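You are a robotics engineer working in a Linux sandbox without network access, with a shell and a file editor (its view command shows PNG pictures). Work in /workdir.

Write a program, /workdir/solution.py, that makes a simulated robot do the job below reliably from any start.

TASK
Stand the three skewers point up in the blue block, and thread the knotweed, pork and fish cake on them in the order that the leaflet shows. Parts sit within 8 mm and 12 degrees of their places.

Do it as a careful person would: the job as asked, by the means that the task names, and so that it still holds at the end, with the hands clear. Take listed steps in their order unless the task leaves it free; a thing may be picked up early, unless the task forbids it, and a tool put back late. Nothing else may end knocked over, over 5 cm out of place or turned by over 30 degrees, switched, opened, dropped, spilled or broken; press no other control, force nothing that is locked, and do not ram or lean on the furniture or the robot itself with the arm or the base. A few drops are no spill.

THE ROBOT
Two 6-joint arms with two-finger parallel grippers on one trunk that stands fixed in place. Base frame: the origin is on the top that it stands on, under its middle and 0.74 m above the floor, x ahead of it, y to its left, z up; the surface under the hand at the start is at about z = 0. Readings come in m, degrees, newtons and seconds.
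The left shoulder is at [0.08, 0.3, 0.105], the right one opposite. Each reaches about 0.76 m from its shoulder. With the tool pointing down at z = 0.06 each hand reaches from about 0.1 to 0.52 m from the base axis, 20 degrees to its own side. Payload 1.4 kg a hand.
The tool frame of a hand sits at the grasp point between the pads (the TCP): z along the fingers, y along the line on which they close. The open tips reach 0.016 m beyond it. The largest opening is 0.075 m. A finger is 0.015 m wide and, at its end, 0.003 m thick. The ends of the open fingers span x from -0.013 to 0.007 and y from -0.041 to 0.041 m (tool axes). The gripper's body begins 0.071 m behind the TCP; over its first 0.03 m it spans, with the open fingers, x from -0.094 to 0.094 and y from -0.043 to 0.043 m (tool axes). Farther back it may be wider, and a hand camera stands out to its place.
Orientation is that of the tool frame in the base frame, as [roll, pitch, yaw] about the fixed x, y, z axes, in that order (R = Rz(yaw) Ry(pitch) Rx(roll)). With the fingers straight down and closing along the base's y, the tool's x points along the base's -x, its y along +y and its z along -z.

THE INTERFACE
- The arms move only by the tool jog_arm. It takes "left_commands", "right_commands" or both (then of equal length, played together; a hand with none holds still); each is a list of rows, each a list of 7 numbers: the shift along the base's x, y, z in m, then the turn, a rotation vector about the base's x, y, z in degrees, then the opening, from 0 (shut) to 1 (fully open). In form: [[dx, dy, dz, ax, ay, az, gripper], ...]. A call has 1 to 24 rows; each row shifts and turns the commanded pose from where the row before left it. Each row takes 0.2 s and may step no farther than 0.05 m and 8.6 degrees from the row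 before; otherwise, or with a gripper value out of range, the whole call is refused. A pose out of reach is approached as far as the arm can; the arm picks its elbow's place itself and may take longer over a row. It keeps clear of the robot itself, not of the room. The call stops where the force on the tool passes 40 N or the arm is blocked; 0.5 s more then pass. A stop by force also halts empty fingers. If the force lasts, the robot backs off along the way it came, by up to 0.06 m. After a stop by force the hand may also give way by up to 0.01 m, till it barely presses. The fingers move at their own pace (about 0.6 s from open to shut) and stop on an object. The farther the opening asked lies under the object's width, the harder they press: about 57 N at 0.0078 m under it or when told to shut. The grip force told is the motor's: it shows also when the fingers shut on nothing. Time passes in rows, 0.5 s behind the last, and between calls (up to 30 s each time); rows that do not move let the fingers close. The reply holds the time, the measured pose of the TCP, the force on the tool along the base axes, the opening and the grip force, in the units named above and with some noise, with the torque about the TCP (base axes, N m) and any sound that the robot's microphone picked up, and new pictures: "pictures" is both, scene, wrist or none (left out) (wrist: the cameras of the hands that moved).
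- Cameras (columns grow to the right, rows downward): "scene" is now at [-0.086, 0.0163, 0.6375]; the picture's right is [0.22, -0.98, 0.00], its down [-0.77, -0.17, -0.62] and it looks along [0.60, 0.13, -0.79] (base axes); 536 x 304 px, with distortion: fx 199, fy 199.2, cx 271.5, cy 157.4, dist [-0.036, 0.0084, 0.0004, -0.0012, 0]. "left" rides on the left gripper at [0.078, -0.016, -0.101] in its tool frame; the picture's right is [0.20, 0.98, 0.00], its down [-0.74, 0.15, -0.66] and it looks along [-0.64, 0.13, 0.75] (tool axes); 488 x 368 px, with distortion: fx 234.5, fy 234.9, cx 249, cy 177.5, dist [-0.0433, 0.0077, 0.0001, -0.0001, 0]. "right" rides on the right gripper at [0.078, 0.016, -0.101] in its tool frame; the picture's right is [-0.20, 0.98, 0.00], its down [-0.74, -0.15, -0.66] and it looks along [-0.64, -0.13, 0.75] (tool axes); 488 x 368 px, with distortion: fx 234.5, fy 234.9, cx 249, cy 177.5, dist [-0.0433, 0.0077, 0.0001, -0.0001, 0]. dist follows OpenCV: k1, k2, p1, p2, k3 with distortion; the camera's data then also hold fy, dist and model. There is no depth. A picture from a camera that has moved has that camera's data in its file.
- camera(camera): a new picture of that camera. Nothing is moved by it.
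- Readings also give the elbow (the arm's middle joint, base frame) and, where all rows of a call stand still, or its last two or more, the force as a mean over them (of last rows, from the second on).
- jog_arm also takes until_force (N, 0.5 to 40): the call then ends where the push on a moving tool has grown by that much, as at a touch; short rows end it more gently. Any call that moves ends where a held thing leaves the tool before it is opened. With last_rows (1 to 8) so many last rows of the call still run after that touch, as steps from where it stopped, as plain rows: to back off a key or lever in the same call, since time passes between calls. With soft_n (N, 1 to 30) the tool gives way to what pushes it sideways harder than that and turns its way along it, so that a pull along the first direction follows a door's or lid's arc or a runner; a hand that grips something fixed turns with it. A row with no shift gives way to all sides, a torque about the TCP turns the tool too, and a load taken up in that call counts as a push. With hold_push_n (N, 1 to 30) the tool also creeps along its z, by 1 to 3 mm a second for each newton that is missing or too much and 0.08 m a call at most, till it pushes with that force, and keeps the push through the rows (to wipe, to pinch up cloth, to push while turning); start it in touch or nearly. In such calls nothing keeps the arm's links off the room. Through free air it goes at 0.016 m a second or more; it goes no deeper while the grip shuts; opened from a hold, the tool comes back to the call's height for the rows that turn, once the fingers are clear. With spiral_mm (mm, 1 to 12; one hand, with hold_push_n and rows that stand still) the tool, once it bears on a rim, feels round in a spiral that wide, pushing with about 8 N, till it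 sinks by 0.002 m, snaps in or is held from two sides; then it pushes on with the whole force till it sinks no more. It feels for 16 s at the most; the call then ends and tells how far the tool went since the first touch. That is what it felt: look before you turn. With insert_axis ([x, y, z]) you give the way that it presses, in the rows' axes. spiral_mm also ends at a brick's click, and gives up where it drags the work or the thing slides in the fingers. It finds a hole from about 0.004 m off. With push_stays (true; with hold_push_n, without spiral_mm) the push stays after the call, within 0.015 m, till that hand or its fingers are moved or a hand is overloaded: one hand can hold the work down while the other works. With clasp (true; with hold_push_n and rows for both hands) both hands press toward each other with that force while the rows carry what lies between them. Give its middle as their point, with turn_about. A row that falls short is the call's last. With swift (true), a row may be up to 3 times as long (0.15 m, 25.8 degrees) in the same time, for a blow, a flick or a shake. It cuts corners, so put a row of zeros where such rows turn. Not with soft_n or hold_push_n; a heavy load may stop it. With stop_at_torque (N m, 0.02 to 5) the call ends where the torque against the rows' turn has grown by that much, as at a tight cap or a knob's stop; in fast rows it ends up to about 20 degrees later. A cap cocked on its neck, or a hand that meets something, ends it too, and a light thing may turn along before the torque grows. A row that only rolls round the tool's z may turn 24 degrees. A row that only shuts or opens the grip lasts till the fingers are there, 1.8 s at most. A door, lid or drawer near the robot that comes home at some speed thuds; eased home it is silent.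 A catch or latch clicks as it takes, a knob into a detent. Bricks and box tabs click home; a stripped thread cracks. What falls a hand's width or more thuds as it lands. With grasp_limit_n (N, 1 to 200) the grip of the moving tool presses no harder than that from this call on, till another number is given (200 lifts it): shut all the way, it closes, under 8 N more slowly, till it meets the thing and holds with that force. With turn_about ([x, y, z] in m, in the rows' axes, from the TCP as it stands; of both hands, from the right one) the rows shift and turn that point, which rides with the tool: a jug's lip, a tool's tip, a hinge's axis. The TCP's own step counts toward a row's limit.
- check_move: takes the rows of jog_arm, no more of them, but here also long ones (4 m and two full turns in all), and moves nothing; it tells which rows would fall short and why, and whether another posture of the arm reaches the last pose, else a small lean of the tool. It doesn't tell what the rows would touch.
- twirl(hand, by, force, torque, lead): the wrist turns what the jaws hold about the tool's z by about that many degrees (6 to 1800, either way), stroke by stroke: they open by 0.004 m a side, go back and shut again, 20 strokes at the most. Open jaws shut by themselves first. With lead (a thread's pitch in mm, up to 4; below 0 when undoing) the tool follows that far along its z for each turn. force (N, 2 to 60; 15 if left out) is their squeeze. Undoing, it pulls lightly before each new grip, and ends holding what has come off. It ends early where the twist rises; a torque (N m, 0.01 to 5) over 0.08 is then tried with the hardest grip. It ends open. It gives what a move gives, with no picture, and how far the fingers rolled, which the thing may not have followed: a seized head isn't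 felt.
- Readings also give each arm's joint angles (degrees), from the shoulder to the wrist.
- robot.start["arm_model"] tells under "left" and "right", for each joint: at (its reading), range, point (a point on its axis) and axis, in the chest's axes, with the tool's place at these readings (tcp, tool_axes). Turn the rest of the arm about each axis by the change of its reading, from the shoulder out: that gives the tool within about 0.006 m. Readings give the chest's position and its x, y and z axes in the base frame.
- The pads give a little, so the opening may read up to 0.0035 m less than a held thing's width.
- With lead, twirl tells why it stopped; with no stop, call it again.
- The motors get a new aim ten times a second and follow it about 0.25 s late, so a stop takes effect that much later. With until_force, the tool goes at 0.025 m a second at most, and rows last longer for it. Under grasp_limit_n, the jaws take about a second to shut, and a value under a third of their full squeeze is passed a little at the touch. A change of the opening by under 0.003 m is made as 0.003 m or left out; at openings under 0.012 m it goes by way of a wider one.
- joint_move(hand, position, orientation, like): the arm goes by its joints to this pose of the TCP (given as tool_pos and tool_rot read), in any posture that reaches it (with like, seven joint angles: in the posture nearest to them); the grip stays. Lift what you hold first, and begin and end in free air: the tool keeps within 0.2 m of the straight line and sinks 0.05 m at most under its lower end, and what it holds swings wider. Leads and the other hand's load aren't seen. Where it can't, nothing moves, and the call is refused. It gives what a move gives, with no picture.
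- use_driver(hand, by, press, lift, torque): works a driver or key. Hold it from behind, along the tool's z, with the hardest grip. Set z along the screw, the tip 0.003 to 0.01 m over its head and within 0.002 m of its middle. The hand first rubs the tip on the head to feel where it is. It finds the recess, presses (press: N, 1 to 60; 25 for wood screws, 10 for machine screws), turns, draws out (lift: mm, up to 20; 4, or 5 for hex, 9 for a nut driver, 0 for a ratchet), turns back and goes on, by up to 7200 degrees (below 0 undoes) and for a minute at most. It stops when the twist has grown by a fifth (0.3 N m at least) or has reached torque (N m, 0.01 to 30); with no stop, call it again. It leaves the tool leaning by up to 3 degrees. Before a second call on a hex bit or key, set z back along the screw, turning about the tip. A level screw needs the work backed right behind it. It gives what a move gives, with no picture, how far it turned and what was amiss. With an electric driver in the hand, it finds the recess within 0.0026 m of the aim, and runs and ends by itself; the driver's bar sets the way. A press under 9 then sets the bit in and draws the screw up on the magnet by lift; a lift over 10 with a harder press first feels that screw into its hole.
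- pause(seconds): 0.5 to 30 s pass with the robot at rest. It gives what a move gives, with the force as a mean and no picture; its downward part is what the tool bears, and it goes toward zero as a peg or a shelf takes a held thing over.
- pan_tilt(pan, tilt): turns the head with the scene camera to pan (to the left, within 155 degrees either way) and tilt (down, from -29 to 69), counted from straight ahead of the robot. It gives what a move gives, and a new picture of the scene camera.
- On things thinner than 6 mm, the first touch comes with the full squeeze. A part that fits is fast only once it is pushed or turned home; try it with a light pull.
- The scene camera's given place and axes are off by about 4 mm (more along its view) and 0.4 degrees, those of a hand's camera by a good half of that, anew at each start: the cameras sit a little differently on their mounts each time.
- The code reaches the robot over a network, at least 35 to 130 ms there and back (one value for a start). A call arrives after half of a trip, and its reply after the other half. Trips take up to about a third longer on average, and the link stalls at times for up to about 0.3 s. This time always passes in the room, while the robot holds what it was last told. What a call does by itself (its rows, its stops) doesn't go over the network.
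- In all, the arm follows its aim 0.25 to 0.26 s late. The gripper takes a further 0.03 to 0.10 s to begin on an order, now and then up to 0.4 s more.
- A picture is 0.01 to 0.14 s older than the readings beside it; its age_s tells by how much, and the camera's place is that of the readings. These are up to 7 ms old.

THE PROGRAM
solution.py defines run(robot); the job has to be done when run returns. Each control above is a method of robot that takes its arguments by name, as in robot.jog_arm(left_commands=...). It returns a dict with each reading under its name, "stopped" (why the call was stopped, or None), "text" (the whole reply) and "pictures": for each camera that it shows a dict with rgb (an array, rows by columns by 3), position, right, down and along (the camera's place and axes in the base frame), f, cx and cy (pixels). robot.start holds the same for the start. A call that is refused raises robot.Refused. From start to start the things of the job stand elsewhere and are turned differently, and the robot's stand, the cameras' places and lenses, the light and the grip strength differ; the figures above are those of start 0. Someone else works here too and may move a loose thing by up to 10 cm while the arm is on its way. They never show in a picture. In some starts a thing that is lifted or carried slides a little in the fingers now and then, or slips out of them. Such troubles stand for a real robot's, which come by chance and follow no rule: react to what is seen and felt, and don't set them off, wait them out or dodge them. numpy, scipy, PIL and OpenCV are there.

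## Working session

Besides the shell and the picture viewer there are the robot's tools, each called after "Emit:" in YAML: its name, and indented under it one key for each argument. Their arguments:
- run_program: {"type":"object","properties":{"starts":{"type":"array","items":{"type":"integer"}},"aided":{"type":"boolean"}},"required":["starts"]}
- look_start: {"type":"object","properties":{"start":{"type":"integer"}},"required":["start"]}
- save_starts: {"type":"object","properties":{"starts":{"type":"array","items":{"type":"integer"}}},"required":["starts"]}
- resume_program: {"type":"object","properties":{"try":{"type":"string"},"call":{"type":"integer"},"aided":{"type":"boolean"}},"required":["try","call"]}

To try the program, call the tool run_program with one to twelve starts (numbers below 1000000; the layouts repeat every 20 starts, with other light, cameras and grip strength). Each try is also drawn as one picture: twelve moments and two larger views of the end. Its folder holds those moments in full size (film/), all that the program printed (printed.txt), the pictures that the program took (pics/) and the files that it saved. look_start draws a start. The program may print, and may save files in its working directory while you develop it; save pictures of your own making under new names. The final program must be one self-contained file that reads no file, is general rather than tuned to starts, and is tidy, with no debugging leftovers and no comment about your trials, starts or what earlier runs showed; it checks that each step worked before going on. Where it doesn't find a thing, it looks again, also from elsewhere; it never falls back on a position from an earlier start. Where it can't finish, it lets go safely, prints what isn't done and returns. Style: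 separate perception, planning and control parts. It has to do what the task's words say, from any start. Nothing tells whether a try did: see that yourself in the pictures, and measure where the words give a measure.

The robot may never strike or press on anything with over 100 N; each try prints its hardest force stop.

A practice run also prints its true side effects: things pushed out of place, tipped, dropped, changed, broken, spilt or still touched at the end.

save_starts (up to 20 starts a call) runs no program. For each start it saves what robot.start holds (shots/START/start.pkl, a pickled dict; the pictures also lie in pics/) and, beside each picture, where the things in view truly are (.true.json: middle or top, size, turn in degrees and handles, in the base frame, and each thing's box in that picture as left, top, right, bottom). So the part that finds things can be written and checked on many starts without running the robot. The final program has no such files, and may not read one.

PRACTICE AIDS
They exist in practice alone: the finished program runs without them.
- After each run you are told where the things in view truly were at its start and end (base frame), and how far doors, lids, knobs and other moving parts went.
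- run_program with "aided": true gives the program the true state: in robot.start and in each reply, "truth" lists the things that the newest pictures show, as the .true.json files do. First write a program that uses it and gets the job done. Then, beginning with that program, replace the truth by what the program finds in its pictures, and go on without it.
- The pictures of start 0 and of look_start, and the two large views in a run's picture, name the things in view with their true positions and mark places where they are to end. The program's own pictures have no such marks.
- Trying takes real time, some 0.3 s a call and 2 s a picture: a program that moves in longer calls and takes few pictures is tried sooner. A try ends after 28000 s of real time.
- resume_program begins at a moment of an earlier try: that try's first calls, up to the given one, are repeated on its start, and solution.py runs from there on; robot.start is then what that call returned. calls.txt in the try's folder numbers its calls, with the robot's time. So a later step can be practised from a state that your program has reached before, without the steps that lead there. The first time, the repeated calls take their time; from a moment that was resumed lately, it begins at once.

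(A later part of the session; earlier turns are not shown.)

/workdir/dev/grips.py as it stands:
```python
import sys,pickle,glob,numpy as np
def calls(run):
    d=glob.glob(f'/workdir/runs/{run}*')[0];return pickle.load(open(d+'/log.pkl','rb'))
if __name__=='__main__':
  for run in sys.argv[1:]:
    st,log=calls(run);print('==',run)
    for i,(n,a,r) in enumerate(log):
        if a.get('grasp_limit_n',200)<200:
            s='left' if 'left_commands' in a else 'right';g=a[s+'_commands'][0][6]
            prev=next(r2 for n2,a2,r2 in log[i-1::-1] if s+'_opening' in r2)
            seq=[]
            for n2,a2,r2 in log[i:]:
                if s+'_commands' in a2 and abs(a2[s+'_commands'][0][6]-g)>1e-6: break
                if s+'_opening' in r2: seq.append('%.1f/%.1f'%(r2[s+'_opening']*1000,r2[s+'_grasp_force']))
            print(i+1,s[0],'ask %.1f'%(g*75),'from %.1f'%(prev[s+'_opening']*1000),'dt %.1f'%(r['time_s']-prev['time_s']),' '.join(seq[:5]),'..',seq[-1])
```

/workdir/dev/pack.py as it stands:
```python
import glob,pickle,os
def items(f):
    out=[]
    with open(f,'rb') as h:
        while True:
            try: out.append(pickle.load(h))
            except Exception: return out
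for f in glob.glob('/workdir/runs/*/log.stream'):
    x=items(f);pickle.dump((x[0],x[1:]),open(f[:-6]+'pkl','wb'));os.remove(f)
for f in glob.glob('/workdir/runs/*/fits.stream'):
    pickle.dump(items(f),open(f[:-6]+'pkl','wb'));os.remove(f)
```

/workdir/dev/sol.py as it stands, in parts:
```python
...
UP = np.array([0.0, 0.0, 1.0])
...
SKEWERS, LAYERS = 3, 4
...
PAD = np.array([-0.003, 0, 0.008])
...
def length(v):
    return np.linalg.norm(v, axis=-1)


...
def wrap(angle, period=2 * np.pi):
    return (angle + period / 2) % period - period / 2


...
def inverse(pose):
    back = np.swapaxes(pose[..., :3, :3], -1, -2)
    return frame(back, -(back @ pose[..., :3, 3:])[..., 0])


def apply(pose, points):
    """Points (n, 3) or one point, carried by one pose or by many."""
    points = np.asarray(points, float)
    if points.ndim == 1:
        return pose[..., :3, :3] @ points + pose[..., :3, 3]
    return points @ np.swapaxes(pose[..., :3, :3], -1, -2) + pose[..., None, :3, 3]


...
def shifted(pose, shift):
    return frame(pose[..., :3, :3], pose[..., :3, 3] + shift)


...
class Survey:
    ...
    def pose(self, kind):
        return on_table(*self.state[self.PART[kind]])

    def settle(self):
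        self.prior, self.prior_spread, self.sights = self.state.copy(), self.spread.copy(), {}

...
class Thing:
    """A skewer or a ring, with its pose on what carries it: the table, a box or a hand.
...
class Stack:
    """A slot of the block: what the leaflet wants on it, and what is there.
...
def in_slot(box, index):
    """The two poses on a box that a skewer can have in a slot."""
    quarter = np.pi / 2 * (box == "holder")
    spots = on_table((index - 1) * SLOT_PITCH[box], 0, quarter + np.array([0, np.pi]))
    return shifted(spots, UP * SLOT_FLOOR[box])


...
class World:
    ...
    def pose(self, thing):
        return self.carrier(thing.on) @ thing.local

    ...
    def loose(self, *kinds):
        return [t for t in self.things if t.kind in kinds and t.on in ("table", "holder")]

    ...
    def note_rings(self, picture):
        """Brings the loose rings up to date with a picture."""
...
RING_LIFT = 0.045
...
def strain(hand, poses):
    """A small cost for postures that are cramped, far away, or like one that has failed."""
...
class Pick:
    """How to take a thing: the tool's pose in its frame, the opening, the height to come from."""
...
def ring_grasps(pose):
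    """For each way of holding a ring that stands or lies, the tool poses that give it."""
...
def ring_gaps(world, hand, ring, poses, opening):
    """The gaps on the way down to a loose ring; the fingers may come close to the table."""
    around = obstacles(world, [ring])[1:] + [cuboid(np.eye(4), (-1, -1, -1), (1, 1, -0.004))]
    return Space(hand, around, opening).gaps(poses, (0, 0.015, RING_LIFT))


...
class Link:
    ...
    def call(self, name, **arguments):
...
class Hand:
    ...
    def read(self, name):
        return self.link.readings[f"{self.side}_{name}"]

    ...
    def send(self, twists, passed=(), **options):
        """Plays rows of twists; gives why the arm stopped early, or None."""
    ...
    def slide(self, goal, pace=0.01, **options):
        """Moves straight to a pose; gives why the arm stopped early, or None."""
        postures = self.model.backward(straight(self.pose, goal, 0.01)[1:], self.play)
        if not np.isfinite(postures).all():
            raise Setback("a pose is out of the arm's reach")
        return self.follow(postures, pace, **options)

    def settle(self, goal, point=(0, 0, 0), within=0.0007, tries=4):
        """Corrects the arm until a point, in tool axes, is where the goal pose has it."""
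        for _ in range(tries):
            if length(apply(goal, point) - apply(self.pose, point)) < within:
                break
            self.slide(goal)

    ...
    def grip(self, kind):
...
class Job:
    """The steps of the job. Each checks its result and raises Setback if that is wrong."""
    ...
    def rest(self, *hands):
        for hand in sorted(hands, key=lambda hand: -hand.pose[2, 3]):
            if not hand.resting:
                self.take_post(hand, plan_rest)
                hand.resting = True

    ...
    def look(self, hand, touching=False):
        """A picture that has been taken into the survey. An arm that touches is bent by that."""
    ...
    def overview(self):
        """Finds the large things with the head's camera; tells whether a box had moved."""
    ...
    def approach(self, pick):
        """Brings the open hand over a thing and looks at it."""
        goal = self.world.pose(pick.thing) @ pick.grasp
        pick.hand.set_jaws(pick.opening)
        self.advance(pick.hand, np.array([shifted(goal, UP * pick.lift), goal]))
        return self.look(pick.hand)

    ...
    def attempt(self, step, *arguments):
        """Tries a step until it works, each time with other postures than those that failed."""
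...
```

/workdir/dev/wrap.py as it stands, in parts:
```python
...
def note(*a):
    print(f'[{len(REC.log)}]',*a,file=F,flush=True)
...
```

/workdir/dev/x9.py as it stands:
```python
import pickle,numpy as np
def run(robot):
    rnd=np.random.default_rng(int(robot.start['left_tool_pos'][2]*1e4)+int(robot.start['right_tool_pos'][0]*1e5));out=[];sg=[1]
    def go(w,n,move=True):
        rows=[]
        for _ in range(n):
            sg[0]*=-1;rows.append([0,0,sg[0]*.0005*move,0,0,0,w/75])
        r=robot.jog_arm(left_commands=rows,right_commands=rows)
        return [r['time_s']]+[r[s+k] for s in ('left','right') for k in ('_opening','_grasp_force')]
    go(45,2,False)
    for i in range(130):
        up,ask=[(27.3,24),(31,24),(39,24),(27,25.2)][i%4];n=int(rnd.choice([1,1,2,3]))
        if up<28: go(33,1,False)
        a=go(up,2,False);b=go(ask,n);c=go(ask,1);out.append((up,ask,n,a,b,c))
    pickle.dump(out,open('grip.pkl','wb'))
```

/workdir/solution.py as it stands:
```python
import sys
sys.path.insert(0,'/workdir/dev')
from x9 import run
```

```bash
cd /workdir; python3 - <<'E'
import pickle,glob,numpy as np,collections
G=collections.defaultdict(list)
for d in sorted(glob.glob('runs/020*')):
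    for up,ask,n,a,b,c in pickle.load(open(d+'/grip.pkl','rb')):
        for h in (1,3): G[(up,ask,n)].append((a[h]*1000-up,b[h]*1000-ask,c[h]*1000-ask,b[h+1],b[0]-a[0],c[0]-b[0]))
for k in sorted(G):
    A=np.array(G[k]);print(k,len(A),'dt',np.round(np.percentile(A[:,4],[5,50,95]),2),'first',np.round(np.percentile(A[:,1],[0,10,50,90,100]),1),'second',np.round(np.percentile(A[:,2],[0,10,50,90,100]),1),'odd',[tuple(np.round(x[[1,2,3]],1).tolist()) for x in A if (x[1]<-1.9 or abs(x[2])>1.9 or x[1]>1.9)][:14])
E
```

```text
(27, 25.2, 1) 110 dt [0.8 1.3 1.3] first [-1.3 -1.3 -1.2  1.9  1.9] second [-1.3 -1.3 -1.2  1.9  1.9] odd []
(27, 25.2, 2) 70 dt [0.9  1.   1.46] first [-1.3 -1.3 -1.2  1.9  1.9] second [-1.3 -1.3 -1.2  1.9  1.9] odd []
(27, 25.2, 3) 76 dt [1.1  1.2  1.62] first [-1.3 -1.3 -1.2  1.8  1.9] second [-1.3 -1.3 -1.2  1.8  1.9] odd []
(27.3, 24, 1) 146 dt [0.8  1.3  1.37] first [-0.1 -0.1  0.   0.1  0.1] second [-0.1 -0.1  0.   0.1  0.1] odd []
(27.3, 24, 2) 50 dt [0.9 0.9 1.5] first [-0.1 -0.1  0.   0.1  0.1] second [-0.1 -0.1  0.   0.1  0.1] odd []
(27.3, 24, 3) 68 dt [1.1  1.2  1.26] first [-0.1 -0.1 -0.1  0.   0.1] second [-0.1 -0.1 -0.1  0.   0.1] odd []
(31, 24, 1) 132 dt [0.8 1.  1.1] first [-0.1 -0.1  0.   0.1  0.1] second [-0.1 -0.1  0.   0.1  0.1] odd []
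(31, 24, 2) 62 dt [1.  1.2 1.4] first [-0.1 -0.1  0.   0.1  0.1] second [-0.1 -0.1  0.   0.1  0.1] odd []
(31, 24, 3) 70 dt [1.2 1.4 1.4] first [-0.1 -0.1 -0.1  0.1  0.1] second [-0.1 -0.1 -0.1  0.1  0.1] odd []
(39, 24, 1) 108 dt [0.9  1.   1.16] first [-0.1 -0.1 -0.1  0.1  0.1] second [-0.1 -0.1 -0.1  0.1  0.1] odd []
(39, 24, 2) 78 dt [1.1  1.2  1.22] first [-0.1 -0.1  0.   0.1  0.1] second [-0.1 -0.1  0.   0.1  0.1] odd []
(39, 24, 3) 70 dt [1.3 1.4 1.5] first [-0.1 -0.1  0.   0.1  0.1] second [-0.1 -0.1  0.   0.1  0.1] odd []
```

```bash
cd /workdir; python3 - <<'E'
import pickle,glob,numpy as np,collections
for d in sorted(glob.glob('runs/020*')):
    G=collections.defaultdict(collections.Counter);T=collections.defaultdict(collections.Counter)
    for up,ask,n,a,b,c in pickle.load(open(d+'/grip.pkl','rb')):
        for h in (1,3): G[up][round(a[h]*1000,1)]+=1
        if n==1: T[up][round(b[0]-a[0],1)]+=1
    print(d,{k:dict(v) for k,v in G.items()});print('   dt',{k:dict(sorted(v.items())) for k,v in T.items()})
import sys;sys.path.insert(0,'dev')
from grips import calls
for run in ('019_start12','019_start3'):
    st,log=calls(run);print(run,st['left_opening'],st['right_opening'])
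    print([(i+1,a.get('grasp_limit_n'),round(a['right_commands'][0][6]*75,1),r['right_opening']) for i,(n,a,r) in enumerate(log[:48]) if 'right_commands' in a][-22:])
E
```

```text
runs/020_start12 {27.3: {27.1: 66}, 31: {31.1: 66}, 39: {39.1: 64}, 27: {27.1: 64}}
   dt {27.3: {0.8: 4, 1.2: 3, 1.3: 10, 1.4: 1}, 27: {0.8: 3, 1.2: 2, 1.3: 8}, 39: {0.9: 4, 1.0: 12}, 31: {0.8: 5, 0.9: 1, 1.0: 9, 1.1: 1}}
runs/020_start17 {27.3: {27.0: 66}, 31: {30.9: 66}, 39: {39.0: 64}, 27: {27.0: 64}}
   dt {27.3: {0.7: 1, 0.8: 2, 1.2: 7, 1.3: 7, 1.4: 1}, 31: {0.8: 2, 0.9: 11, 1.0: 8, 1.4: 1}, 27: {0.7: 1, 0.8: 3, 1.2: 4, 1.3: 8}, 39: {0.9: 4, 1.0: 6, 1.3: 1}}
runs/020_start3 {27.3: {26.9: 66}, 31: {30.9: 66}, 39: {39.1: 64}, 27: {26.9: 64}}
   dt {27.3: {0.8: 5, 0.9: 1, 1.2: 4, 1.3: 10}, 39: {0.9: 8, 1.0: 6}, 27: {0.7: 1, 0.8: 6, 1.2: 2, 1.3: 3, 1.4: 1}, 31: {0.8: 1, 0.9: 7, 1.0: 5}}
runs/020_start9 {27.3: {27.0: 66}, 31: {31.0: 66}, 39: {39.0: 64}, 27: {27.0: 64}}
   dt {31: {0.8: 1, 1.0: 12, 1.2: 1, 1.3: 1}, 39: {1.0: 9, 1.1: 2, 1.2: 1, 1.4: 1}, 27: {0.8: 4, 1.3: 8, 1.4: 1}, 27.3: {0.8: 3, 1.3: 12, 1.4: 2}}
019_start12 0.075 0.075
[(14, None, 75.0, 0.075), (16, None, 75.0, 0.075), (17, None, 75.0, 0.075), (19, None, 75.0, 0.075), (21, None, 75.0, 0.075), (28, None, 75.0, 0.075), (30, None, 75.0, 0.075), (32, 200, 39.0, 0.0391), (33, None, 39.0, 0.0391), (35, None, 39.0, 0.0391), (36, None, 39.0, 0.0391), (37, None, 30.4, 0.03), (38, None, 26.9, 0.0271), (39, None, 26.9, 0.0271), (40, None, 26.9, 0.0271), (41, None, 26.9, 0.0271), (43, None, 26.9, 0.0271), (44, None, 26.9, 0.0271), (45, None, 26.9, 0.0271), (46, None, 26.9, 0.0271), (47, 200, 36.0, 0.0359), (48, None, 36.0, 0.0359)]
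019_start3 0.0751 0.0751
[(15, None, 75.0, 0.0751), (16, None, 75.0, 0.0751), (18, None, 75.0, 0.0751), (20, None, 75.0, 0.0751), (22, None, 75.0, 0.0751), (28, None, 75.0, 0.0751), (30, None, 75.0, 0.0751), (32, 200, 39.0, 0.0391), (33, None, 39.0, 0.0391), (35, None, 39.0, 0.0391), (36, None, 39.0, 0.0391), (37, None, 30.4, 0.0299), (38, None, 26.9, 0.0269), (39, None, 30.1, 0.0299), (40, None, 26.6, 0.0269), (41, None, 29.8, 0.0299), (42, None, 26.3, 0.0262), (43, None, 26.3, 0.0262), (44, None, 26.3, 0.0262), (45, None, 26.3, 0.0262), (47, None, 26.3, 0.0262), (48, None, 26.3, 0.0262)]
```

```bash
cd /workdir; cat > dev/x10.py <<'E'
"""pork: variants of closing, repeated until it breaks"""
import wrap,sol,pickle
from sol import *
import wrap
from wrap import note
BLOCKS=np.array([(.271,-.018),(.235,.076),(.279,.053),(.263,-.005),(.207,-.006),(.322,-.018),(.211,.13),(.261,.009)])
VARIANTS=['pure8','move8','wide','lim1','small','wedge']
def carry_out(self):
    world,hands=self.world,self.hands.values()
    b=next(t for t in self.link.readings['truth'] if 'block' in t['name'])['centre'][:2];index=int(np.argmin(length(BLOCKS-b)))
    self.overview()
    world.things=[Thing("skewer","holder",in_slot("holder",i)[0]) for i in range(SKEWERS)]
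    self.attempt(self.take_stock)
    hand=self.hands['right'];self.attempt(self.calibrate,self.hands['left'],2);self.attempt(self.calibrate,hand,5)
    world.stacks=[Stack(['pork']*4) for _ in range(3)]
    self.attempt(self.scan_trays)
    self.rest(self.hands['left'])
    def go(w,n=2,move=0,**k):
        t=self.link.readings['time_s'];hand.jaws=w/1000;tw=np.zeros((n,6));tw[:,5]=move*.0003*(-1)**np.arange(n);st=hand.send(tw,**k)
        return '%.1f/%.1f%s(%.1f)'%(hand.opening*1000,hand.read('grasp_force'),'!'*bool(st),self.link.readings['time_s']-t)
    def truth(p):
        r=self.link.call('camera',camera='right');t=min((t for t in r['truth'] if t['name']=='pork roll'),key=lambda t:length(np.array(t['centre'])-p),default=None)
        return t and '(z%.0f t%s y%.0f)'%(t['centre'][2]*1000,t['tilt'],t['yaw'])
    for k,ring in enumerate(sorted(world.loose('pork'),key=lambda r:-r.local[1,3])):
        v=VARIANTS[(index*3+k)%len(VARIANTS)];out=[];zero=0
        try:
            poses=dict(ring_grasps(ring.local))[30];g=ring_gaps(world,hand,ring,poses,.039)
            best=np.argsort(-(np.minimum(g,.006)-strain(hand,poses)))[0]
            pick=Pick(0,hand,ring,inverse(ring.local)@poses[best],.039,RING_LIFT);pl=ring.local
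            world.note_rings(self.approach(pick));goal=shifted(poses[best],(ring.local-pl)[:3,3])
            hand.slide(shifted(goal,.03*UP))
            if v=='wedge':
                for cyc in range(9):
                    go(36);hand.slide(shifted(goal,.024*UP));pl=ring.local;world.note_rings(self.look(hand));goal=shifted(goal,(ring.local-pl)[:3,3])
                    go(24);hand.settle(shifted(goal,.023*UP),PAD,.0005)
                    hand.slide(goal,.003);e=apply(inverse(goal),apply(hand.pose,PAD))-PAD
                    a='e%.1f,%.1f,%.1f %.1f/%.1f'%(*e*1000,hand.opening*1000,hand.read('grasp_force'));hand.slide(shifted(goal,.03*UP),.007)
                    out.append(a+'>%.1f/%.1f%s'%(hand.opening*1000,hand.read('grasp_force'),truth(hand.pose[:3,3])))
                    hand.slide(shifted(goal,.001*UP),.005)
            else:
                hand.slide(goal,.008);hand.settle(goal,PAD,.001,2)
                for cyc in range(25 if v=='small' else 45):
                    if v=='pure8': go(31);r=go(24,8)
                    if v=='move8': go(31);r=go(24,8,1)
                    if v=='wide': go(39);r=go(24)
                    if v=='lim1': go(31,grasp_limit_n=200);r=go(24,6,grasp_limit_n=1)
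                    if v=='small':
                        go(30)
                        for w in (27,24):
                            for ask in (w+1.2,w+1.0,w+.8,w+.6):
                                r=go(ask)
                                if hand.opening*1000<w+1.5: break
                    out.append(r);zero=zero+1 if hand.read('grasp_force')<.35 else 0
                    if zero>2: break
            go(39,grasp_limit_n=200);hand.slide(shifted(goal,.045*UP))
        except Setback as e: note('G SET',e)
        note('G',k,v,len(out),*out)
Job.carry_out=carry_out
run=wrap.run
E
sed -i 's/x9/x10/' solution.py; cd dev; python3 -c "import x10"; python3 - <<'E'
from grips import calls
for s in (12,14,16,18,9,13,15,3):
    st,_=calls(f'017_start{s}');print(s,[t['centre'] for t in st['truth'] if 'block' in t['name']],end=' ')
E
```

```text
12 [[0.271, -0.018, 0.02]] 14 [[0.235, 0.076, 0.02]] 16 [[0.279, 0.053, 0.02]] 18 [[0.263, -0.005, 0.02]] 9 [[0.207, -0.006, 0.02]] 13 [[0.322, -0.018, 0.02]] 15 [[0.211, 0.13, 0.02]] 3 [[0.261, 0.009, 0.02]] 
```

Emit:
run_program:
  starts: [12,14,16,18,9,13,15,3]
  aided: true

```text
start 12: the program ran to its end; ended at 146 s after 78 calls; force stops 0; side effects: ks pork0 broken; ks pork1 broken; ks pork2 broken; picture: runs/021_start12/film.png
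truly, at the start (base frame, m): blue skewer block middle [0.271, -0.018, 0.02], turned -54.0 degrees; bamboo skewer middle [0.225, 0.162, 0.081], turned -100.0 degrees; bamboo skewer middle [0.275, 0.153, 0.081], turned -100.0 degrees; bamboo skewer middle [0.324, 0.144, 0.081], turned -100.0 degrees; pork roll middle [0.228, -0.198, 0.012], turned -90.0 degrees; knotweed ring middle [0.228, 0.367, 0.013], turned -90.0 degrees; pork roll middle [0.228, -0.25, 0.012], turned -90.0 degrees; knotweed ring middle [0.228, 0.315, 0.013], turned -90.0 degrees; knotweed ring middle [0.228, 0.263, 0.013], turned -90.0 degrees; fish cake ring middle [0.292, -0.198, 0.012], turned -90.0 degrees; knotweed ring middle [0.292, 0.367, 0.013], turned -90.0 degrees; pork roll middle [0.228, -0.302, 0.012], turned -90.0 degrees; fish cake ring middle [0.292, -0.25, 0.012], turned -90.0 degrees; knotweed ring middle [0.292, 0.315, 0.013], turned -90.0 degrees; fish cake ring middle [0.294, -0.315, 0.012], turned -14.0 degrees; knotweed ring middle [0.292, 0.263, 0.013], turned -90.0 degrees
truly, at the end (base frame, m): blue skewer block middle [0.271, -0.018, 0.02], turned -54.0 degrees; bamboo skewer middle [0.225, 0.162, 0.081], turned -100.0 degrees; bamboo skewer middle [0.275, 0.153, 0.081], turned -100.0 degrees; bamboo skewer middle [0.324, 0.144, 0.081], turned -100.0 degrees; pork roll middle [0.228, -0.198, 0.012], turned -86.0 degrees; knotweed ring middle [0.228, 0.367, 0.013], turned -90.0 degrees; pork roll middle [0.229, -0.25, 0.012], turned -92.0 degrees; knotweed ring middle [0.228, 0.315, 0.013], turned -90.0 degrees; knotweed ring middle [0.228, 0.263, 0.013], turned -90.0 degrees; fish cake ring middle [0.292, -0.198, 0.012], turned -90.0 degrees; knotweed ring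 middle [0.292, 0.367, 0.013], turned -90.0 degrees; pork roll middle [0.227, -0.302, 0.012], turned -87.0 degrees; fish cake ring middle [0.292, -0.25, 0.012], turned -90.0 degrees; knotweed ring middle [0.292, 0.315, 0.013], turned -90.0 degrees; fish cake ring middle [0.294, -0.315, 0.012], turned -14.0 degrees; knotweed ring middle [0.292, 0.263, 0.013], turned -90.0 degrees
[78] Done.
wall 159 sim 142 cpu 16 calls 78 pics 16 MB 236

start 14: the program ran to its end; ended at 476 s after 366 calls; force stops 0; side effects: ks pork2 broken; picture: runs/021_start14/film.png
truly, at the start (base frame, m): blue skewer block middle [0.235, 0.076, 0.02], turned 34.0 degrees; bamboo skewer middle [0.214, 0.212, 0.081], turned -86.0 degrees; bamboo skewer middle [0.264, 0.216, 0.081], turned -86.0 degrees; bamboo skewer middle [0.314, 0.22, 0.081], turned -86.0 degrees; pork roll middle [0.228, -0.148, 0.012], turned -90.0 degrees; pork roll middle [0.228, -0.2, 0.012], turned -90.0 degrees; knotweed ring middle [0.228, 0.365, 0.013], turned -90.0 degrees; knotweed ring middle [0.228, 0.313, 0.013], turned -90.0 degrees; fish cake ring middle [0.292, -0.148, 0.012], turned -90.0 degrees; knotweed ring middle [0.292, 0.417, 0.013], turned -90.0 degrees; pork roll middle [0.228, -0.252, 0.012], turned -90.0 degrees; fish cake ring middle [0.292, -0.2, 0.012], turned -90.0 degrees; knotweed ring middle [0.296, 0.378, 0.01], turned 115.0 degrees; fish cake ring middle [0.292, -0.252, 0.012], turned -90.0 degrees; knotweed ring middle [0.28, 0.311, 0.01], turned 127.0 degrees; skewer holder middle [0.266, 0.216, 0.013], turned -86.0 degrees
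truly, at the end (base frame, m): blue skewer block middle [0.235, 0.076, 0.02], turned 34.0 degrees; bamboo skewer middle [0.214, 0.212, 0.081], turned -86.0 degrees; bamboo skewer middle [0.264, 0.216, 0.081], turned -86.0 degrees; bamboo skewer middle [0.314, 0.22, 0.081], turned -86.0 degrees; pork roll middle [0.228, -0.146, 0.012], turned -89.0 degrees; knotweed ring middle [0.228, 0.417, 0.013], turned -90.0 degrees; pork roll middle [0.227, -0.197, 0.012], turned -113.0 degrees; knotweed ring middle [0.228, 0.365, 0.013], turned -90.0 degrees; knotweed ring middle [0.228, 0.313, 0.013], turned -90.0 degrees; fish cake ring middle [0.292, -0.147, 0.012], turned -90.0 degrees; knotweed ring middle [0.292, 0.417, 0.013], turned -90.0 degrees; pork roll middle [0.207, -0.221, 0.011], turned -74.0 degrees; fish cake ring middle [0.292, -0.199, 0.012], turned -90.0 degrees; knotweed ring middle [0.296, 0.378, 0.01], turned 115.0 degrees; fish cake ring middle [0.292, -0.251, 0.012], turned -90.0 degrees; knotweed ring middle [0.28, 0.311, 0.01], turned 127.0 degrees
[366] Done.
wall 651 sim 626 cpu 23 calls 366 pics 34 MB 237

start 16: the program ran to its end; ended at 189 s after 104 calls; force stops 0; side effects: ks pork0 broken; ks pork1 broken; ks pork2 broken; picture: runs/021_start16/film.png
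truly, at the start (base frame, m): blue skewer block middle [0.279, 0.053, 0.02], turned 66.0 degrees; bamboo skewer middle [0.282, 0.201, 0.081], turned -88.0 degrees; bamboo skewer middle [0.332, 0.203, 0.081], turned -88.0 degrees; bamboo skewer middle [0.382, 0.205, 0.081], turned -88.0 degrees; pork roll middle [0.278, -0.148, 0.012], turned -90.0 degrees; pork roll middle [0.278, -0.2, 0.012], turned -90.0 degrees; knotweed ring middle [0.301, 0.364, 0.01], turned -7.0 degrees; knotweed ring middle [0.278, 0.313, 0.013], turned -90.0 degrees; fish cake ring middle [0.342, -0.148, 0.012], turned -90.0 degrees; knotweed ring middle [0.342, 0.417, 0.013], turned -90.0 degrees; pork roll middle [0.278, -0.252, 0.012], turned -90.0 degrees; fish cake ring middle [0.342, -0.2, 0.012], turned -90.0 degrees; knotweed ring middle [0.342, 0.365, 0.013], turned -90.0 degrees; fish cake ring middle [0.342, -0.252, 0.012], turned -90.0 degrees; knotweed ring middle [0.342, 0.313, 0.013], turned -90.0 degrees; skewer holder middle [0.334, 0.203, 0.013], turned -88.0 degrees
truly, at the end (base frame, m): blue skewer block middle [0.279, 0.053, 0.02], turned 66.0 degrees; bamboo skewer middle [0.282, 0.201, 0.081], turned -88.0 degrees; bamboo skewer middle [0.332, 0.203, 0.081], turned -88.0 degrees; bamboo skewer middle [0.382, 0.205, 0.081], turned -88.0 degrees; pork roll middle [0.278, -0.147, 0.012], turned -79.0 degrees; knotweed ring middle [0.278, 0.417, 0.013], turned -90.0 degrees; pork roll middle [0.279, -0.201, 0.012], turned -79.0 degrees; knotweed ring middle [0.301, 0.364, 0.01], turned -7.0 degrees; knotweed ring middle [0.278, 0.313, 0.013], turned -90.0 degrees; fish cake ring middle [0.342, -0.148, 0.012], turned -90.0 degrees; knotweed ring middle [0.342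, 0.417, 0.013], turned -90.0 degrees; pork roll middle [0.277, -0.253, 0.012], turned -79.0 degrees; fish cake ring middle [0.342, -0.2, 0.012], turned -90.0 degrees; knotweed ring middle [0.342, 0.365, 0.013], turned -90.0 degrees; fish cake ring middle [0.342, -0.252, 0.012], turned -90.0 degrees; knotweed ring middle [0.342, 0.313, 0.013], turned -90.0 degrees
[104] Done.
wall 225 sim 206 cpu 16 calls 104 pics 16 MB 237

start 18: the program ran to its end; ended at 392 s after 280 calls; force stops 0; side effects: ks pork2 broken; picture: runs/021_start18/film.png
truly, at the start (base frame, m): blue skewer block middle [0.263, -0.005, 0.02], turned -71.0 degrees; bamboo skewer middle [0.26, 0.146, 0.081], turned -83.0 degrees; bamboo skewer middle [0.31, 0.152, 0.081], turned -83.0 degrees; bamboo skewer middle [0.359, 0.157, 0.081], turned -83.0 degrees; pork roll middle [0.278, -0.198, 0.012], turned -90.0 degrees; knotweed ring middle [0.278, 0.367, 0.013], turned -90.0 degrees; pork roll middle [0.278, -0.25, 0.012], turned -90.0 degrees; knotweed ring middle [0.275, 0.3, 0.01], turned 75.0 degrees; knotweed ring middle [0.278, 0.263, 0.013], turned -90.0 degrees; fish cake ring middle [0.342, -0.198, 0.012], turned -90.0 degrees; knotweed ring middle [0.342, 0.367, 0.013], turned -90.0 degrees; pork roll middle [0.278, -0.302, 0.012], turned -90.0 degrees; fish cake ring middle [0.353, -0.251, 0.012], turned -157.0 degrees; knotweed ring middle [0.342, 0.315, 0.013], turned -90.0 degrees; fish cake ring middle [0.342, -0.302, 0.012], turned -90.0 degrees; knotweed ring middle [0.342, 0.263, 0.013], turned -90.0 degrees
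truly, at the end (base frame, m): blue skewer block middle [0.263, -0.005, 0.02], turned -71.0 degrees; bamboo skewer middle [0.26, 0.146, 0.081], turned -83.0 degrees; bamboo skewer middle [0.31, 0.152, 0.081], turned -83.0 degrees; bamboo skewer middle [0.359, 0.157, 0.081], turned -83.0 degrees; pork roll middle [0.279, -0.196, 0.012], turned -86.0 degrees; knotweed ring middle [0.278, 0.367, 0.013], turned -90.0 degrees; pork roll middle [0.277, -0.248, 0.012], turned -93.0 degrees; knotweed ring middle [0.275, 0.3, 0.01], turned 75.0 degrees; knotweed ring middle [0.278, 0.263, 0.013], turned -90.0 degrees; fish cake ring middle [0.342, -0.197, 0.012], turned -90.0 degrees; knotweed ring middle [0.342, 0.367, 0.013], turned -90.0 degrees; pork roll middle [0.253, -0.277, 0.01], turned -112.0 degrees; fish cake ring middle [0.353, -0.251, 0.012], turned -157.0 degrees; knotweed ring middle [0.342, 0.315, 0.013], turned -90.0 degrees; fish cake ring middle [0.341, -0.301, 0.012], turned -90.0 degrees; knotweed ring middle [0.342, 0.263, 0.013], turned -90.0 degrees
[280] Done.
wall 540 sim 514 cpu 23 calls 280 pics 34 MB 237

start 9: the program ran to its end; ended at 158 s after 85 calls; force stops 0; side effects: ks pork0 broken; ks pork1 broken; ks pork2 broken; picture: runs/021_start9/film.png
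truly, at the start (base frame, m): blue skewer block middle [0.207, -0.006, 0.02], turned -137.0 degrees; bamboo skewer middle [0.199, 0.135, 0.081], turned -86.0 degrees; bamboo skewer middle [0.249, 0.139, 0.081], turned -86.0 degrees; bamboo skewer middle [0.299, 0.143, 0.081], turned -86.0 degrees; pork roll middle [0.228, -0.198, 0.012], turned -90.0 degrees; knotweed ring middle [0.228, 0.367, 0.013], turned -90.0 degrees; pork roll middle [0.228, -0.25, 0.012], turned -90.0 degrees; knotweed ring middle [0.228, 0.315, 0.013], turned -90.0 degrees; knotweed ring middle [0.228, 0.263, 0.013], turned -90.0 degrees; fish cake ring middle [0.292, -0.198, 0.012], turned -90.0 degrees; knotweed ring middle [0.292, 0.367, 0.013], turned -90.0 degrees; pork roll middle [0.23, -0.312, 0.012], turned -102.0 degrees; fish cake ring middle [0.276, -0.257, 0.012], turned 17.0 degrees; knotweed ring middle [0.292, 0.315, 0.013], turned -90.0 degrees; fish cake ring middle [0.292, -0.302, 0.012], turned -90.0 degrees; knotweed ring middle [0.27, 0.282, 0.01], turned 144.0 degrees
truly, at the end (base frame, m): blue skewer block middle [0.207, -0.006, 0.02], turned -137.0 degrees; bamboo skewer middle [0.199, 0.135, 0.081], turned -86.0 degrees; bamboo skewer middle [0.249, 0.139, 0.081], turned -86.0 degrees; bamboo skewer middle [0.299, 0.143, 0.081], turned -86.0 degrees; pork roll middle [0.227, -0.199, 0.012], turned -81.0 degrees; knotweed ring middle [0.228, 0.367, 0.013], turned -90.0 degrees; pork roll middle [0.228, -0.249, 0.012], turned -74.0 degrees; knotweed ring middle [0.228, 0.315, 0.013], turned -90.0 degrees; knotweed ring middle [0.228, 0.263, 0.013], turned -90.0 degrees; fish cake ring middle [0.292, -0.198, 0.012], turned -90.0 degrees; knotweed ring middle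 [0.292, 0.367, 0.013], turned -90.0 degrees; pork roll middle [0.231, -0.312, 0.012], turned -80.0 degrees; fish cake ring middle [0.276, -0.257, 0.012], turned 17.0 degrees; knotweed ring middle [0.292, 0.315, 0.013], turned -90.0 degrees; fish cake ring middle [0.292, -0.302, 0.012], turned -90.0 degrees; knotweed ring middle [0.27, 0.282, 0.01], turned 144.0 degrees
[85] Done.
wall 178 sim 161 cpu 15 calls 85 pics 16 MB 236

start 13: the program ran to its end; ended at 461 s after 314 calls; force stops 0; side effects: ks pork2 broken; picture: runs/021_start13/film.png
truly, at the start (base frame, m): blue skewer block middle [0.322, -0.018, 0.02], turned 90.0 degrees; bamboo skewer middle [0.267, 0.151, 0.081], turned -91.0 degrees; bamboo skewer middle [0.317, 0.151, 0.081], turned -91.0 degrees; bamboo skewer middle [0.367, 0.151, 0.081], turned -91.0 degrees; pork roll middle [0.262, -0.208, 0.012], turned -89.0 degrees; knotweed ring middle [0.278, 0.367, 0.013], turned -90.0 degrees; pork roll middle [0.3, -0.253, 0.012], turned -104.0 degrees; knotweed ring middle [0.267, 0.284, 0.01], turned -52.0 degrees; knotweed ring middle [0.307, 0.266, 0.01], turned -128.0 degrees; fish cake ring middle [0.326, -0.206, 0.012], turned -89.0 degrees; knotweed ring middle [0.342, 0.367, 0.013], turned -90.0 degrees; pork roll middle [0.295, -0.319, 0.012], turned -108.0 degrees; fish cake ring middle [0.352, -0.245, 0.012], turned -34.0 degrees; knotweed ring middle [0.342, 0.315, 0.013], turned -90.0 degrees; fish cake ring middle [0.346, -0.315, 0.012], turned -118.0 degrees; knotweed ring middle [0.351, 0.264, 0.01], turned 91.0 degrees
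truly, at the end (base frame, m): blue skewer block middle [0.322, -0.018, 0.02], turned 90.0 degrees; bamboo skewer middle [0.267, 0.151, 0.081], turned -91.0 degrees; bamboo skewer middle [0.317, 0.151, 0.081], turned -91.0 degrees; bamboo skewer middle [0.367, 0.151, 0.081], turned -91.0 degrees; pork roll middle [0.262, -0.208, 0.012], turned -79.0 degrees; knotweed ring middle [0.278, 0.367, 0.013], turned -90.0 degrees; pork roll middle [0.301, -0.252, 0.012], turned -97.0 degrees; knotweed ring middle [0.267, 0.284, 0.01], turned -52.0 degrees; knotweed ring middle [0.307, 0.266, 0.01], turned -128.0 degrees; fish cake ring middle [0.327, -0.206, 0.012], turned -88.0 degrees; knotweed ring middle [0.342, 0.367, 0.013], turned -90.0 degrees; pork roll middle [0.294, -0.287, 0.011], turned -129.0 degrees; fish cake ring middle [0.353, -0.245, 0.012], turned -34.0 degrees; knotweed ring middle [0.342, 0.315, 0.013], turned -90.0 degrees; fish cake ring middle [0.347, -0.315, 0.012], turned -118.0 degrees; knotweed ring middle [0.351, 0.264, 0.01], turned 91.0 degrees
[314] Done.
wall 622 sim 594 cpu 24 calls 314 pics 34 MB 237

start 15: the program ran to its end; ended at 220 s after 119 calls; force stops 0; side effects: ks pork0 broken; ks pork1 broken; ks pork2 broken; picture: runs/021_start15/film.png
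truly, at the start (base frame, m): blue skewer block middle [0.211, 0.13, 0.02], turned 171.0 degrees; bamboo skewer middle [0.202, 0.273, 0.081], turned -92.0 degrees; bamboo skewer middle [0.252, 0.272, 0.081], turned -92.0 degrees; bamboo skewer middle [0.302, 0.27, 0.081], turned -92.0 degrees; pork roll middle [0.228, -0.098, 0.012], turned -90.0 degrees; pork roll middle [0.228, -0.15, 0.012], turned -90.0 degrees; knotweed ring middle [0.228, 0.363, 0.013], turned -90.0 degrees; fish cake ring middle [0.292, -0.098, 0.012], turned -90.0 degrees; knotweed ring middle [0.292, 0.467, 0.013], turned -90.0 degrees; pork roll middle [0.228, -0.202, 0.012], turned -90.0 degrees; fish cake ring middle [0.292, -0.15, 0.012], turned -90.0 degrees; fish cake ring middle [0.292, -0.202, 0.012], turned -90.0 degrees; knotweed ring middle [0.265, 0.359, 0.01], turned -168.0 degrees; skewer holder middle [0.254, 0.272, 0.013], turned -92.0 degrees; knotweed ring tray middle [0.26, 0.415, 0.009], turned -90.0 degrees; skewer leaflet middle [0.5, 0.091, 0.133], turned -90.0 degrees
truly, at the end (base frame, m): blue skewer block middle [0.121, 0.086, 0.02], turned 166.0 degrees; bamboo skewer middle [0.202, 0.273, 0.081], turned -92.0 degrees; bamboo skewer middle [0.252, 0.272, 0.081], turned -92.0 degrees; bamboo skewer middle [0.302, 0.27, 0.081], turned -92.0 degrees; pork roll middle [0.227, -0.099, 0.012], turned -113.0 degrees; knotweed ring middle [0.228, 0.467, 0.013], turned -90.0 degrees; pork roll middle [0.228, -0.15, 0.012], turned -105.0 degrees; knotweed ring middle [0.224, 0.428, 0.01], turned -159.0 degrees; knotweed ring middle [0.228, 0.363, 0.013], turned -90.0 degrees; fish cake ring middle [0.292, -0.098, 0.012], turned -90.0 degrees; knotweed ring middle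 [0.292, 0.467, 0.013], turned -90.0 degrees; pork roll middle [0.228, -0.201, 0.012], turned -96.0 degrees; fish cake ring middle [0.292, -0.15, 0.012], turned -90.0 degrees; knotweed ring middle [0.268, 0.432, 0.01], turned 141.0 degrees; fish cake ring middle [0.292, -0.202, 0.012], turned -90.0 degrees; knotweed ring middle [0.265, 0.359, 0.01], turned -168.0 degrees
[16] Setback: the block or the holder is not where it was.
[119] Done.
wall 247 sim 226 cpu 20 calls 119 pics 22 MB 276

start 3: the program ran to its end; ended at 440 s after 320 calls; force stops 0; side effects: ks pork2 broken; picture: runs/021_start3/film.png
truly, at the start (base frame, m): blue skewer block middle [0.261, 0.009, 0.02], turned -14.0 degrees; bamboo skewer middle [0.236, 0.212, 0.081], turned -93.0 degrees; bamboo skewer middle [0.286, 0.209, 0.081], turned -93.0 degrees; bamboo skewer middle [0.336, 0.207, 0.081], turned -93.0 degrees; pork roll middle [0.228, -0.148, 0.012], turned -90.0 degrees; pork roll middle [0.228, -0.2, 0.012], turned -90.0 degrees; knotweed ring middle [0.228, 0.365, 0.013], turned -90.0 degrees; knotweed ring middle [0.228, 0.313, 0.013], turned -90.0 degrees; fish cake ring middle [0.292, -0.148, 0.012], turned -90.0 degrees; knotweed ring middle [0.292, 0.417, 0.013], turned -90.0 degrees; pork roll middle [0.228, -0.252, 0.012], turned -90.0 degrees; fish cake ring middle [0.292, -0.2, 0.012], turned -90.0 degrees; knotweed ring middle [0.292, 0.365, 0.013], turned -90.0 degrees; fish cake ring middle [0.267, -0.251, 0.012], turned 89.0 degrees; knotweed ring middle [0.314, 0.313, 0.01], turned 83.0 degrees; skewer holder middle [0.289, 0.209, 0.013], turned -93.0 degrees
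truly, at the end (base frame, m): blue skewer block middle [0.261, 0.009, 0.02], turned -14.0 degrees; bamboo skewer middle [0.236, 0.212, 0.081], turned -93.0 degrees; bamboo skewer middle [0.286, 0.209, 0.081], turned -93.0 degrees; bamboo skewer middle [0.336, 0.207, 0.081], turned -93.0 degrees; pork roll middle [0.229, -0.15, 0.012], turned -73.0 degrees; knotweed ring middle [0.228, 0.417, 0.013], turned -90.0 degrees; pork roll middle [0.228, -0.201, 0.012], turned -79.0 degrees; knotweed ring middle [0.228, 0.365, 0.013], turned -90.0 degrees; knotweed ring middle [0.228, 0.313, 0.013], turned -90.0 degrees; fish cake ring middle [0.293, -0.149, 0.012], turned -89.0 degrees; knotweed ring middle [0.292, 0.417, 0.013], turned -90.0 degrees; pork roll middle [0.225, -0.273, 0.01], turned -65.0 degrees; fish cake ring middle [0.293, -0.201, 0.012], turned -89.0 degrees; knotweed ring middle [0.292, 0.365, 0.013], turned -90.0 degrees; fish cake ring middle [0.269, -0.252, 0.012], turned 90.0 degrees; knotweed ring middle [0.314, 0.313, 0.01], turned 83.0 degrees
[320] Done.
wall 636 sim 611 cpu 22 calls 320 pics 34 MB 237
```

```bash
cd /workdir; python3 dev/pack.py; grep -hE '^\[[0-9]+\] G' runs/021*/notes.txt | cut -d' ' -f4- | sort | cut -c1-900
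```

```text
lim1 45 24.1/1.4(2.0) 24.5/1.3(2.0) 23.8/1.7!(1.2) 24.1/1.0!(2.1) 24.8/2.4(2.0) 24.5/4.3(1.8) 24.1/4.0(1.9) 24.8/3.0(2.0) 24.1/2.3(2.0) 22.8/2.4(2.1) 24.1/2.5!(2.2) 24.5/2.0(1.9) 24.8/1.8(1.9) 24.1/2.4!(1.2) 24.5/2.3(1.9) 24.1/2.5(1.9) 24.5/2.4(2.0) 22.8/1.5(2.2) 24.1/2.1(1.8) 24.1/1.6(1.9) 24.5/1.7(1.9) 24.1/1.9(2.0) 24.5/2.8(2.0) 24.1/3.8(1.9) 24.5/2.0(1.9) 24.1/2.9!(1.5) 22.4/2.0(2.0) 24.8/1.4(2.0) 24.8/0.5(1.9) 22.4/2.0(1.9) 23.1/4.3(1.9) 24.8/1.9(2.0) 24.1/0.7(1.8) 24.5/1.2(1.9) 24.8/1.3(1.9) 24.1/3.3!(1.5) 24.8/2.9(1.9) 24.1/1.4(1.9) 24.5/1.8(2.0) 24.1/1.8!(1.2) 22.4/2.7!(1.1) 24.8/0.6(1.9) 24.1/1.7!(2.2) 24.8/3.2(2.0) 24.1/1.4!(1.8)
lim1 45 24.2/1.0(2.0) 24.4/0.2!(1.4) 23.7/0.9(2.0) 23.9/1.5!(1.9) 22.3/2.1(2.1) 24.8/2.5(2.0) 23.9/0.2!(1.3) 24.6/1.1(2.0) 24.6/1.0(2.0) 23.7/1.4(2.1) 24.8/0.8(1.9) 22.3/1.9(2.2) 24.6/1.5(2.1) 23.7/1.1(2.1) 24.4/2.2!(1.9) 24.2/3.0(1.9) 22.3/2.2(2.1) 24.6/1.1(2.1) 23.7/1.2(2.1) 23.9/1.4!(1.3) 22.3/2.2(1.8) 24.6/1.9(2.0) 23.9/1.2(2.0) 23.9/1.2!(1.3) 24.2/0.8(2.1) 24.8/3.1(2.1) 24.2/1.1!(1.4) 24.4/1.2(2.3) 22.5/1.7(2.1) 23.9/2.0!(1.8) 23.9/1.1!(2.3) 24.2/1.3!(1.4) 24.4/0.8(2.1) 24.6/1.0(2.1) 22.8/1.4(2.1) 23.9/1.7!(1.2) 22.3/2.3(2.0) 22.8/1.9(2.2) 22.3/2.8!(1.2) 24.4/0.6(2.0) 23.9/2.6(2.0) 24.2/0.4(2.1) 24.4/1.5(2.1) 24.6/1.1(2.1) 24.6/0.8(2.1)
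lim1 45 24.3/2.3(1.8) 24.6/2.2(1.9) 24.0/1.1!(1.2) 22.4/2.0(2.3) 24.6/1.3(2.0) 24.3/2.0!(1.4) 24.3/1.3(2.0) 24.6/1.2(1.9) 24.3/2.4(1.9) 24.6/1.7(2.0) 23.7/2.1(1.9) 24.3/2.0(2.0) 25.0/1.8(2.0) 24.0/1.3!(1.2) 24.3/1.7(2.1) 23.0/2.9(2.2) 25.0/0.5(2.0) 22.4/1.7(2.0) 25.0/2.5(2.0) 22.7/4.2(1.8) 24.0/2.5(2.0) 24.3/1.7(1.9) 24.6/2.0(2.0) 25.0/1.5(2.0) 24.3/2.2(2.0) 24.6/1.7(2.0) 24.0/1.1(2.4) 24.3/1.8(2.0) 25.0/1.6(1.9) 24.3/1.4!(1.2) 24.6/2.2(2.0) 24.0/1.3!(2.0) 24.3/2.2(2.0) 24.6/1.6(2.0) 25.0/1.5(2.0) 24.3/1.8(2.0) 24.6/2.0(1.9) 24.0/1.8!(1.4) 24.6/1.7(1.9) 25.0/1.7(2.2) 25.0/0.7(2.0) 24.3/1.5(2.0) 24.6/2.2(1.9) 24.0/1.6(2.0) 24.3/2.3(2.0)
lim1 45 24.4/2.4(2.0) 24.6/1.8(1.9) 26.9/0.7(1.9) 27.1/1.1(1.8) 24.4/1.9(2.2) 24.6/1.3(2.0) 26.9/1.0(1.9) 26.9/1.3(1.9) 24.4/2.3(2.2) 24.6/1.6(2.0) 26.9/1.1(1.8) 25.0/0.9(1.8) 24.4/1.7(2.1) 24.6/1.4(1.9) 24.8/1.0(1.9) 27.1/1.4(2.0) 25.2/0.8(1.8) 24.6/1.4(1.9) 25.6/1.5(1.9) 26.9/1.2(2.0) 25.2/1.1(1.8) 25.2/1.3(2.0) 24.6/1.5(1.9) 24.8/1.4(1.9) 27.1/0.7(2.0) 24.4/1.6(1.8) 25.4/1.1(2.0) 26.7/1.1(1.9) 26.9/0.9(1.9) 24.4/1.9(2.0) 24.6/1.8(2.0) 26.7/0.8(2.0) 25.0/1.2(2.1) 24.4/1.8(2.2) 24.6/1.9(2.0) 24.8/1.2(1.9) 27.1/0.5(1.9) 24.4/2.1(2.2) 24.6/1.3(2.0) 24.8/1.4(1.8) 24.1/2.0(1.8) 24.6/1.3(1.9) 23.1/3.1!(2.5) 24.6/1.5(1.9) 24.8/1.5(2.0)
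move8 13 24.1/1.6(2.4) 22.7/2.3(2.4) 24.1/1.2(2.4) 23.8/1.5!(1.4) 24.1/0.6!(1.2) 22.4/2.2(2.3) 22.4/2.5(2.2) 25.2/0.0(2.6) 25.2/0.0(2.6) 22.4/2.3(2.2) 25.2/0.1(2.6) 23.5/0.0(2.6) 23.5/0.0(2.2)
move8 3 23.9/0.0(2.4) 23.9/0.1(2.4) 23.9/0.1(2.4)
move8 4 24.1/2.1(2.3) 23.7/0.2(2.2) 23.7/0.1(2.2) 23.7/0.0(2.3)
move8 5 23.6/2.2!(1.0) 24.0/1.7!(1.0) 24.0/0.0(2.6) 24.0/0.0(2.4) 24.0/0.0(2.4)
pure8 15 24.4/1.7(2.5) 23.8/2.1!(1.0) 24.2/1.9(2.4) 23.0/3.8(2.6) 24.4/1.8(2.4) 23.4/3.2!(1.1) 23.6/2.3!(1.1) 23.6/2.1!(1.1) 23.8/0.7(2.4) 24.0/1.3(2.3) 24.0/1.7(3.4) 24.2/1.9(2.2) 24.4/0.1(2.8) 24.4/0.0(2.4) 24.4/0.1(2.4)
pure8 4 24.4/1.9(2.2) 25.2/0.1(2.4) 23.7/0.1(2.4) 23.7/0.1(2.4)
pure8 7 22.6/2.5!(0.9) 23.8/0.7(2.2) 23.9/1.5(2.2) 24.1/1.1(2.6) 23.9/0.0(2.2) 23.9/0.0(2.4) 23.9/0.0(2.5)
pure8 7 23.2/2.4(2.3) 22.7/1.9(2.6) 24.1/3.1!(1.8) 24.1/1.5(2.4) 23.8/0.1(2.6) 23.8/0.0(2.3) 23.8/0.0(2.2)
small 11 23.9/1.3(1.0) 24.4/1.1(1.0) 24.6/0.8(1.0) 23.9/0.9(1.0) 23.9/0.9(1.1) 24.4/0.8(1.0) 24.4/0.9(1.1) 24.6/0.8(1.1) 25.5/0.1(1.0) 25.5/0.0(1.0) 25.5/0.0(1.1)
small 14 24.5/1.0(1.0) 26.2/0.0(1.0) 24.8/2.7(1.0) 24.1/2.6(1.0) 24.5/1.7(1.0) 24.1/1.7(1.0) 24.1/1.7(0.9) 24.5/1.9(0.9) 24.1/1.8(0.9) 24.1/1.9(1.0) 24.5/1.9(1.5) 25.5/0.1(0.9) 25.5/0.0(1.0) 25.5/0.1(0.9)
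small 25 22.9/4.2(1.0) 25.2/10.6(1.7) 24.4/1.8(1.2) 24.6/1.6(1.0) 25.0/0.8(1.2) 24.4/2.1(1.2) 24.8/1.8(1.0) 25.2/1.2(1.2) 24.4/1.9(1.2) 24.6/1.2(1.1) 25.0/1.1(1.1) 24.1/1.1(1.0) 24.6/2.3(1.0) 24.1/2.7(1.0) 24.6/2.3(1.0) 24.8/1.6(1.0) 23.9/2.5(0.9) 24.1/0.6(1.5) 24.6/1.7(1.0) 24.8/2.1(0.9) 24.1/1.8(0.9) 24.6/3.0(1.0) 25.6/0.0(1.0) 25.6/0.0(1.0) 25.6/0.1(0.9)
small 7 25.0/1.7(1.0) 24.3/1.6(0.9) 24.3/0.7(0.9) 24.6/0.8(0.9) 25.6/0.0(1.0) 25.6/0.0(1.0) 25.6/0.1(1.0)
wedge 9 e-6.5,-1.9,-8.5 23.9/1.9>23.5/0.0(z12 t0 y-85) e-6.4,-1.2,-9.5 23.9/0.3>23.7/0.0(z11 t0 y-84) e-4.9,-2.2,-9.8 23.9/0.5>23.9/0.0(z11 t0 y-85) e-5.4,-2.4,-7.0 24.1/1.3>23.9/0.1(z11 t0 y-82) e-6.1,-1.6,-7.2 24.4/1.2>24.1/0.1(z11 t0 y-82) e-6.6,-2.4,-8.6 24.4/0.0>24.1/0.1(z11 t0 y-83) e-5.5,-1.5,-7.1 24.6/0.9>24.4/0.0(z11 t0 y-82) e-4.2,-1.2,-6.2 24.8/1.4>24.1/0.1(z11 t0 y-75) e-6.7,-2.3,-6.3 24.4/0.4>24.4/1.2(z22 t3 y-73)
wedge 9 e-7.0,-0.8,-9.7 23.7/0.4>23.7/0.0(z11 t0 y-94) e-7.0,-1.4,-8.8 24.0/0.6>23.7/0.1(z10 t0 y-101) e-8.0,-3.6,-7.8 24.0/0.4>24.0/0.1(z10 t0 y-101) e-7.7,-3.4,-8.8 24.0/0.4>24.0/0.1(z10 t0 y-102) e-0.4,-0.1,-1.1 24.0/0.0>24.0/0.1(z10 t0 y-113) e-2.0,-1.6,-1.6 24.0/0.0>24.0/0.1(z10 t0 y-113) e-1.9,-0.7,-1.5 24.0/0.0>24.0/0.1(z10 t0 y-113) e-1.2,-1.0,-1.4 24.0/0.1>24.0/0.1(z10 t0 y-113) e-0.5,1.0,-0.7 24.0/0.1>24.0/0.1(z10 t0 y-113)
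wedge 9 e-7.0,1.0,-6.8 23.8/0.8>23.5/0.0(z10 t0 y-85) e-6.6,0.9,-7.5 23.8/0.4>23.8/0.1(z10 t0 y-85) e-7.4,2.9,-7.5 23.8/0.7>23.8/0.1(z10 t0 y-84) e-7.6,3.0,-6.8 23.8/0.4>23.8/0.0(z10 t0 y-84) e-7.7,4.1,-6.4 23.8/0.7>23.8/0.1(z10 t0 y-83) e-6.4,2.6,-6.9 23.8/0.2>23.8/0.0(z10 t0 y-78) e-6.3,2.1,-7.3 23.8/0.1>23.8/0.0(z10 t0 y-74) e-6.8,2.3,-7.1 23.8/0.4>23.8/0.0(z10 t0 y-70) e-5.6,2.5,-7.5 23.8/0.2>23.8/0.0(z10 t0 y-66)
wedge 9 e-8.1,-1.2,-9.9 23.7/0.3>23.7/0.1(z11 t0 y-106) e-9.1,-2.4,-8.2 23.7/0.4>23.7/0.1(z11 t0 y-113) e-8.9,-5.6,-8.4 23.7/0.6>23.7/0.1(z11 t0 y-113) e-6.4,-0.7,-8.3 23.7/0.7>23.7/0.0(z11 t0 y-116) e-7.5,-3.3,-8.3 23.7/1.6>23.7/0.0(z11 t0 y-116) e-9.6,-2.9,-8.1 23.9/1.1>23.7/0.0(z11 t0 y-120) e-8.3,-5.0,-7.5 24.2/1.3>23.7/0.0(z11 t0 y-124) e-0.4,0.7,-1.6 23.7/0.0>23.7/0.0(z11 t0 y-129) e-1.3,-1.2,-1.3 23.7/0.1>23.7/0.1(z11 t0 y-129)
wide 4 22.8/5.2!(1.0) 23.6/0.0(1.2) 23.6/0.0(1.2) 23.6/0.1(1.2)
wide 4 23.9/0.9(1.0) 23.7/0.0(1.9) 23.7/0.2(1.1) 23.7/0.0(1.2)
wide 5 23.8/1.5(1.4) 23.8/0.5(1.1) 24.1/0.1(1.6) 24.1/0.1(1.2) 24.1/0.1(1.1)
wide 6 23.2/1.9!(1.0) 22.6/2.1(1.8) 23.9/0.9(1.0) 23.9/0.3(1.2) 23.8/0.1(1.9) 23.8/0.0(1.2)
```

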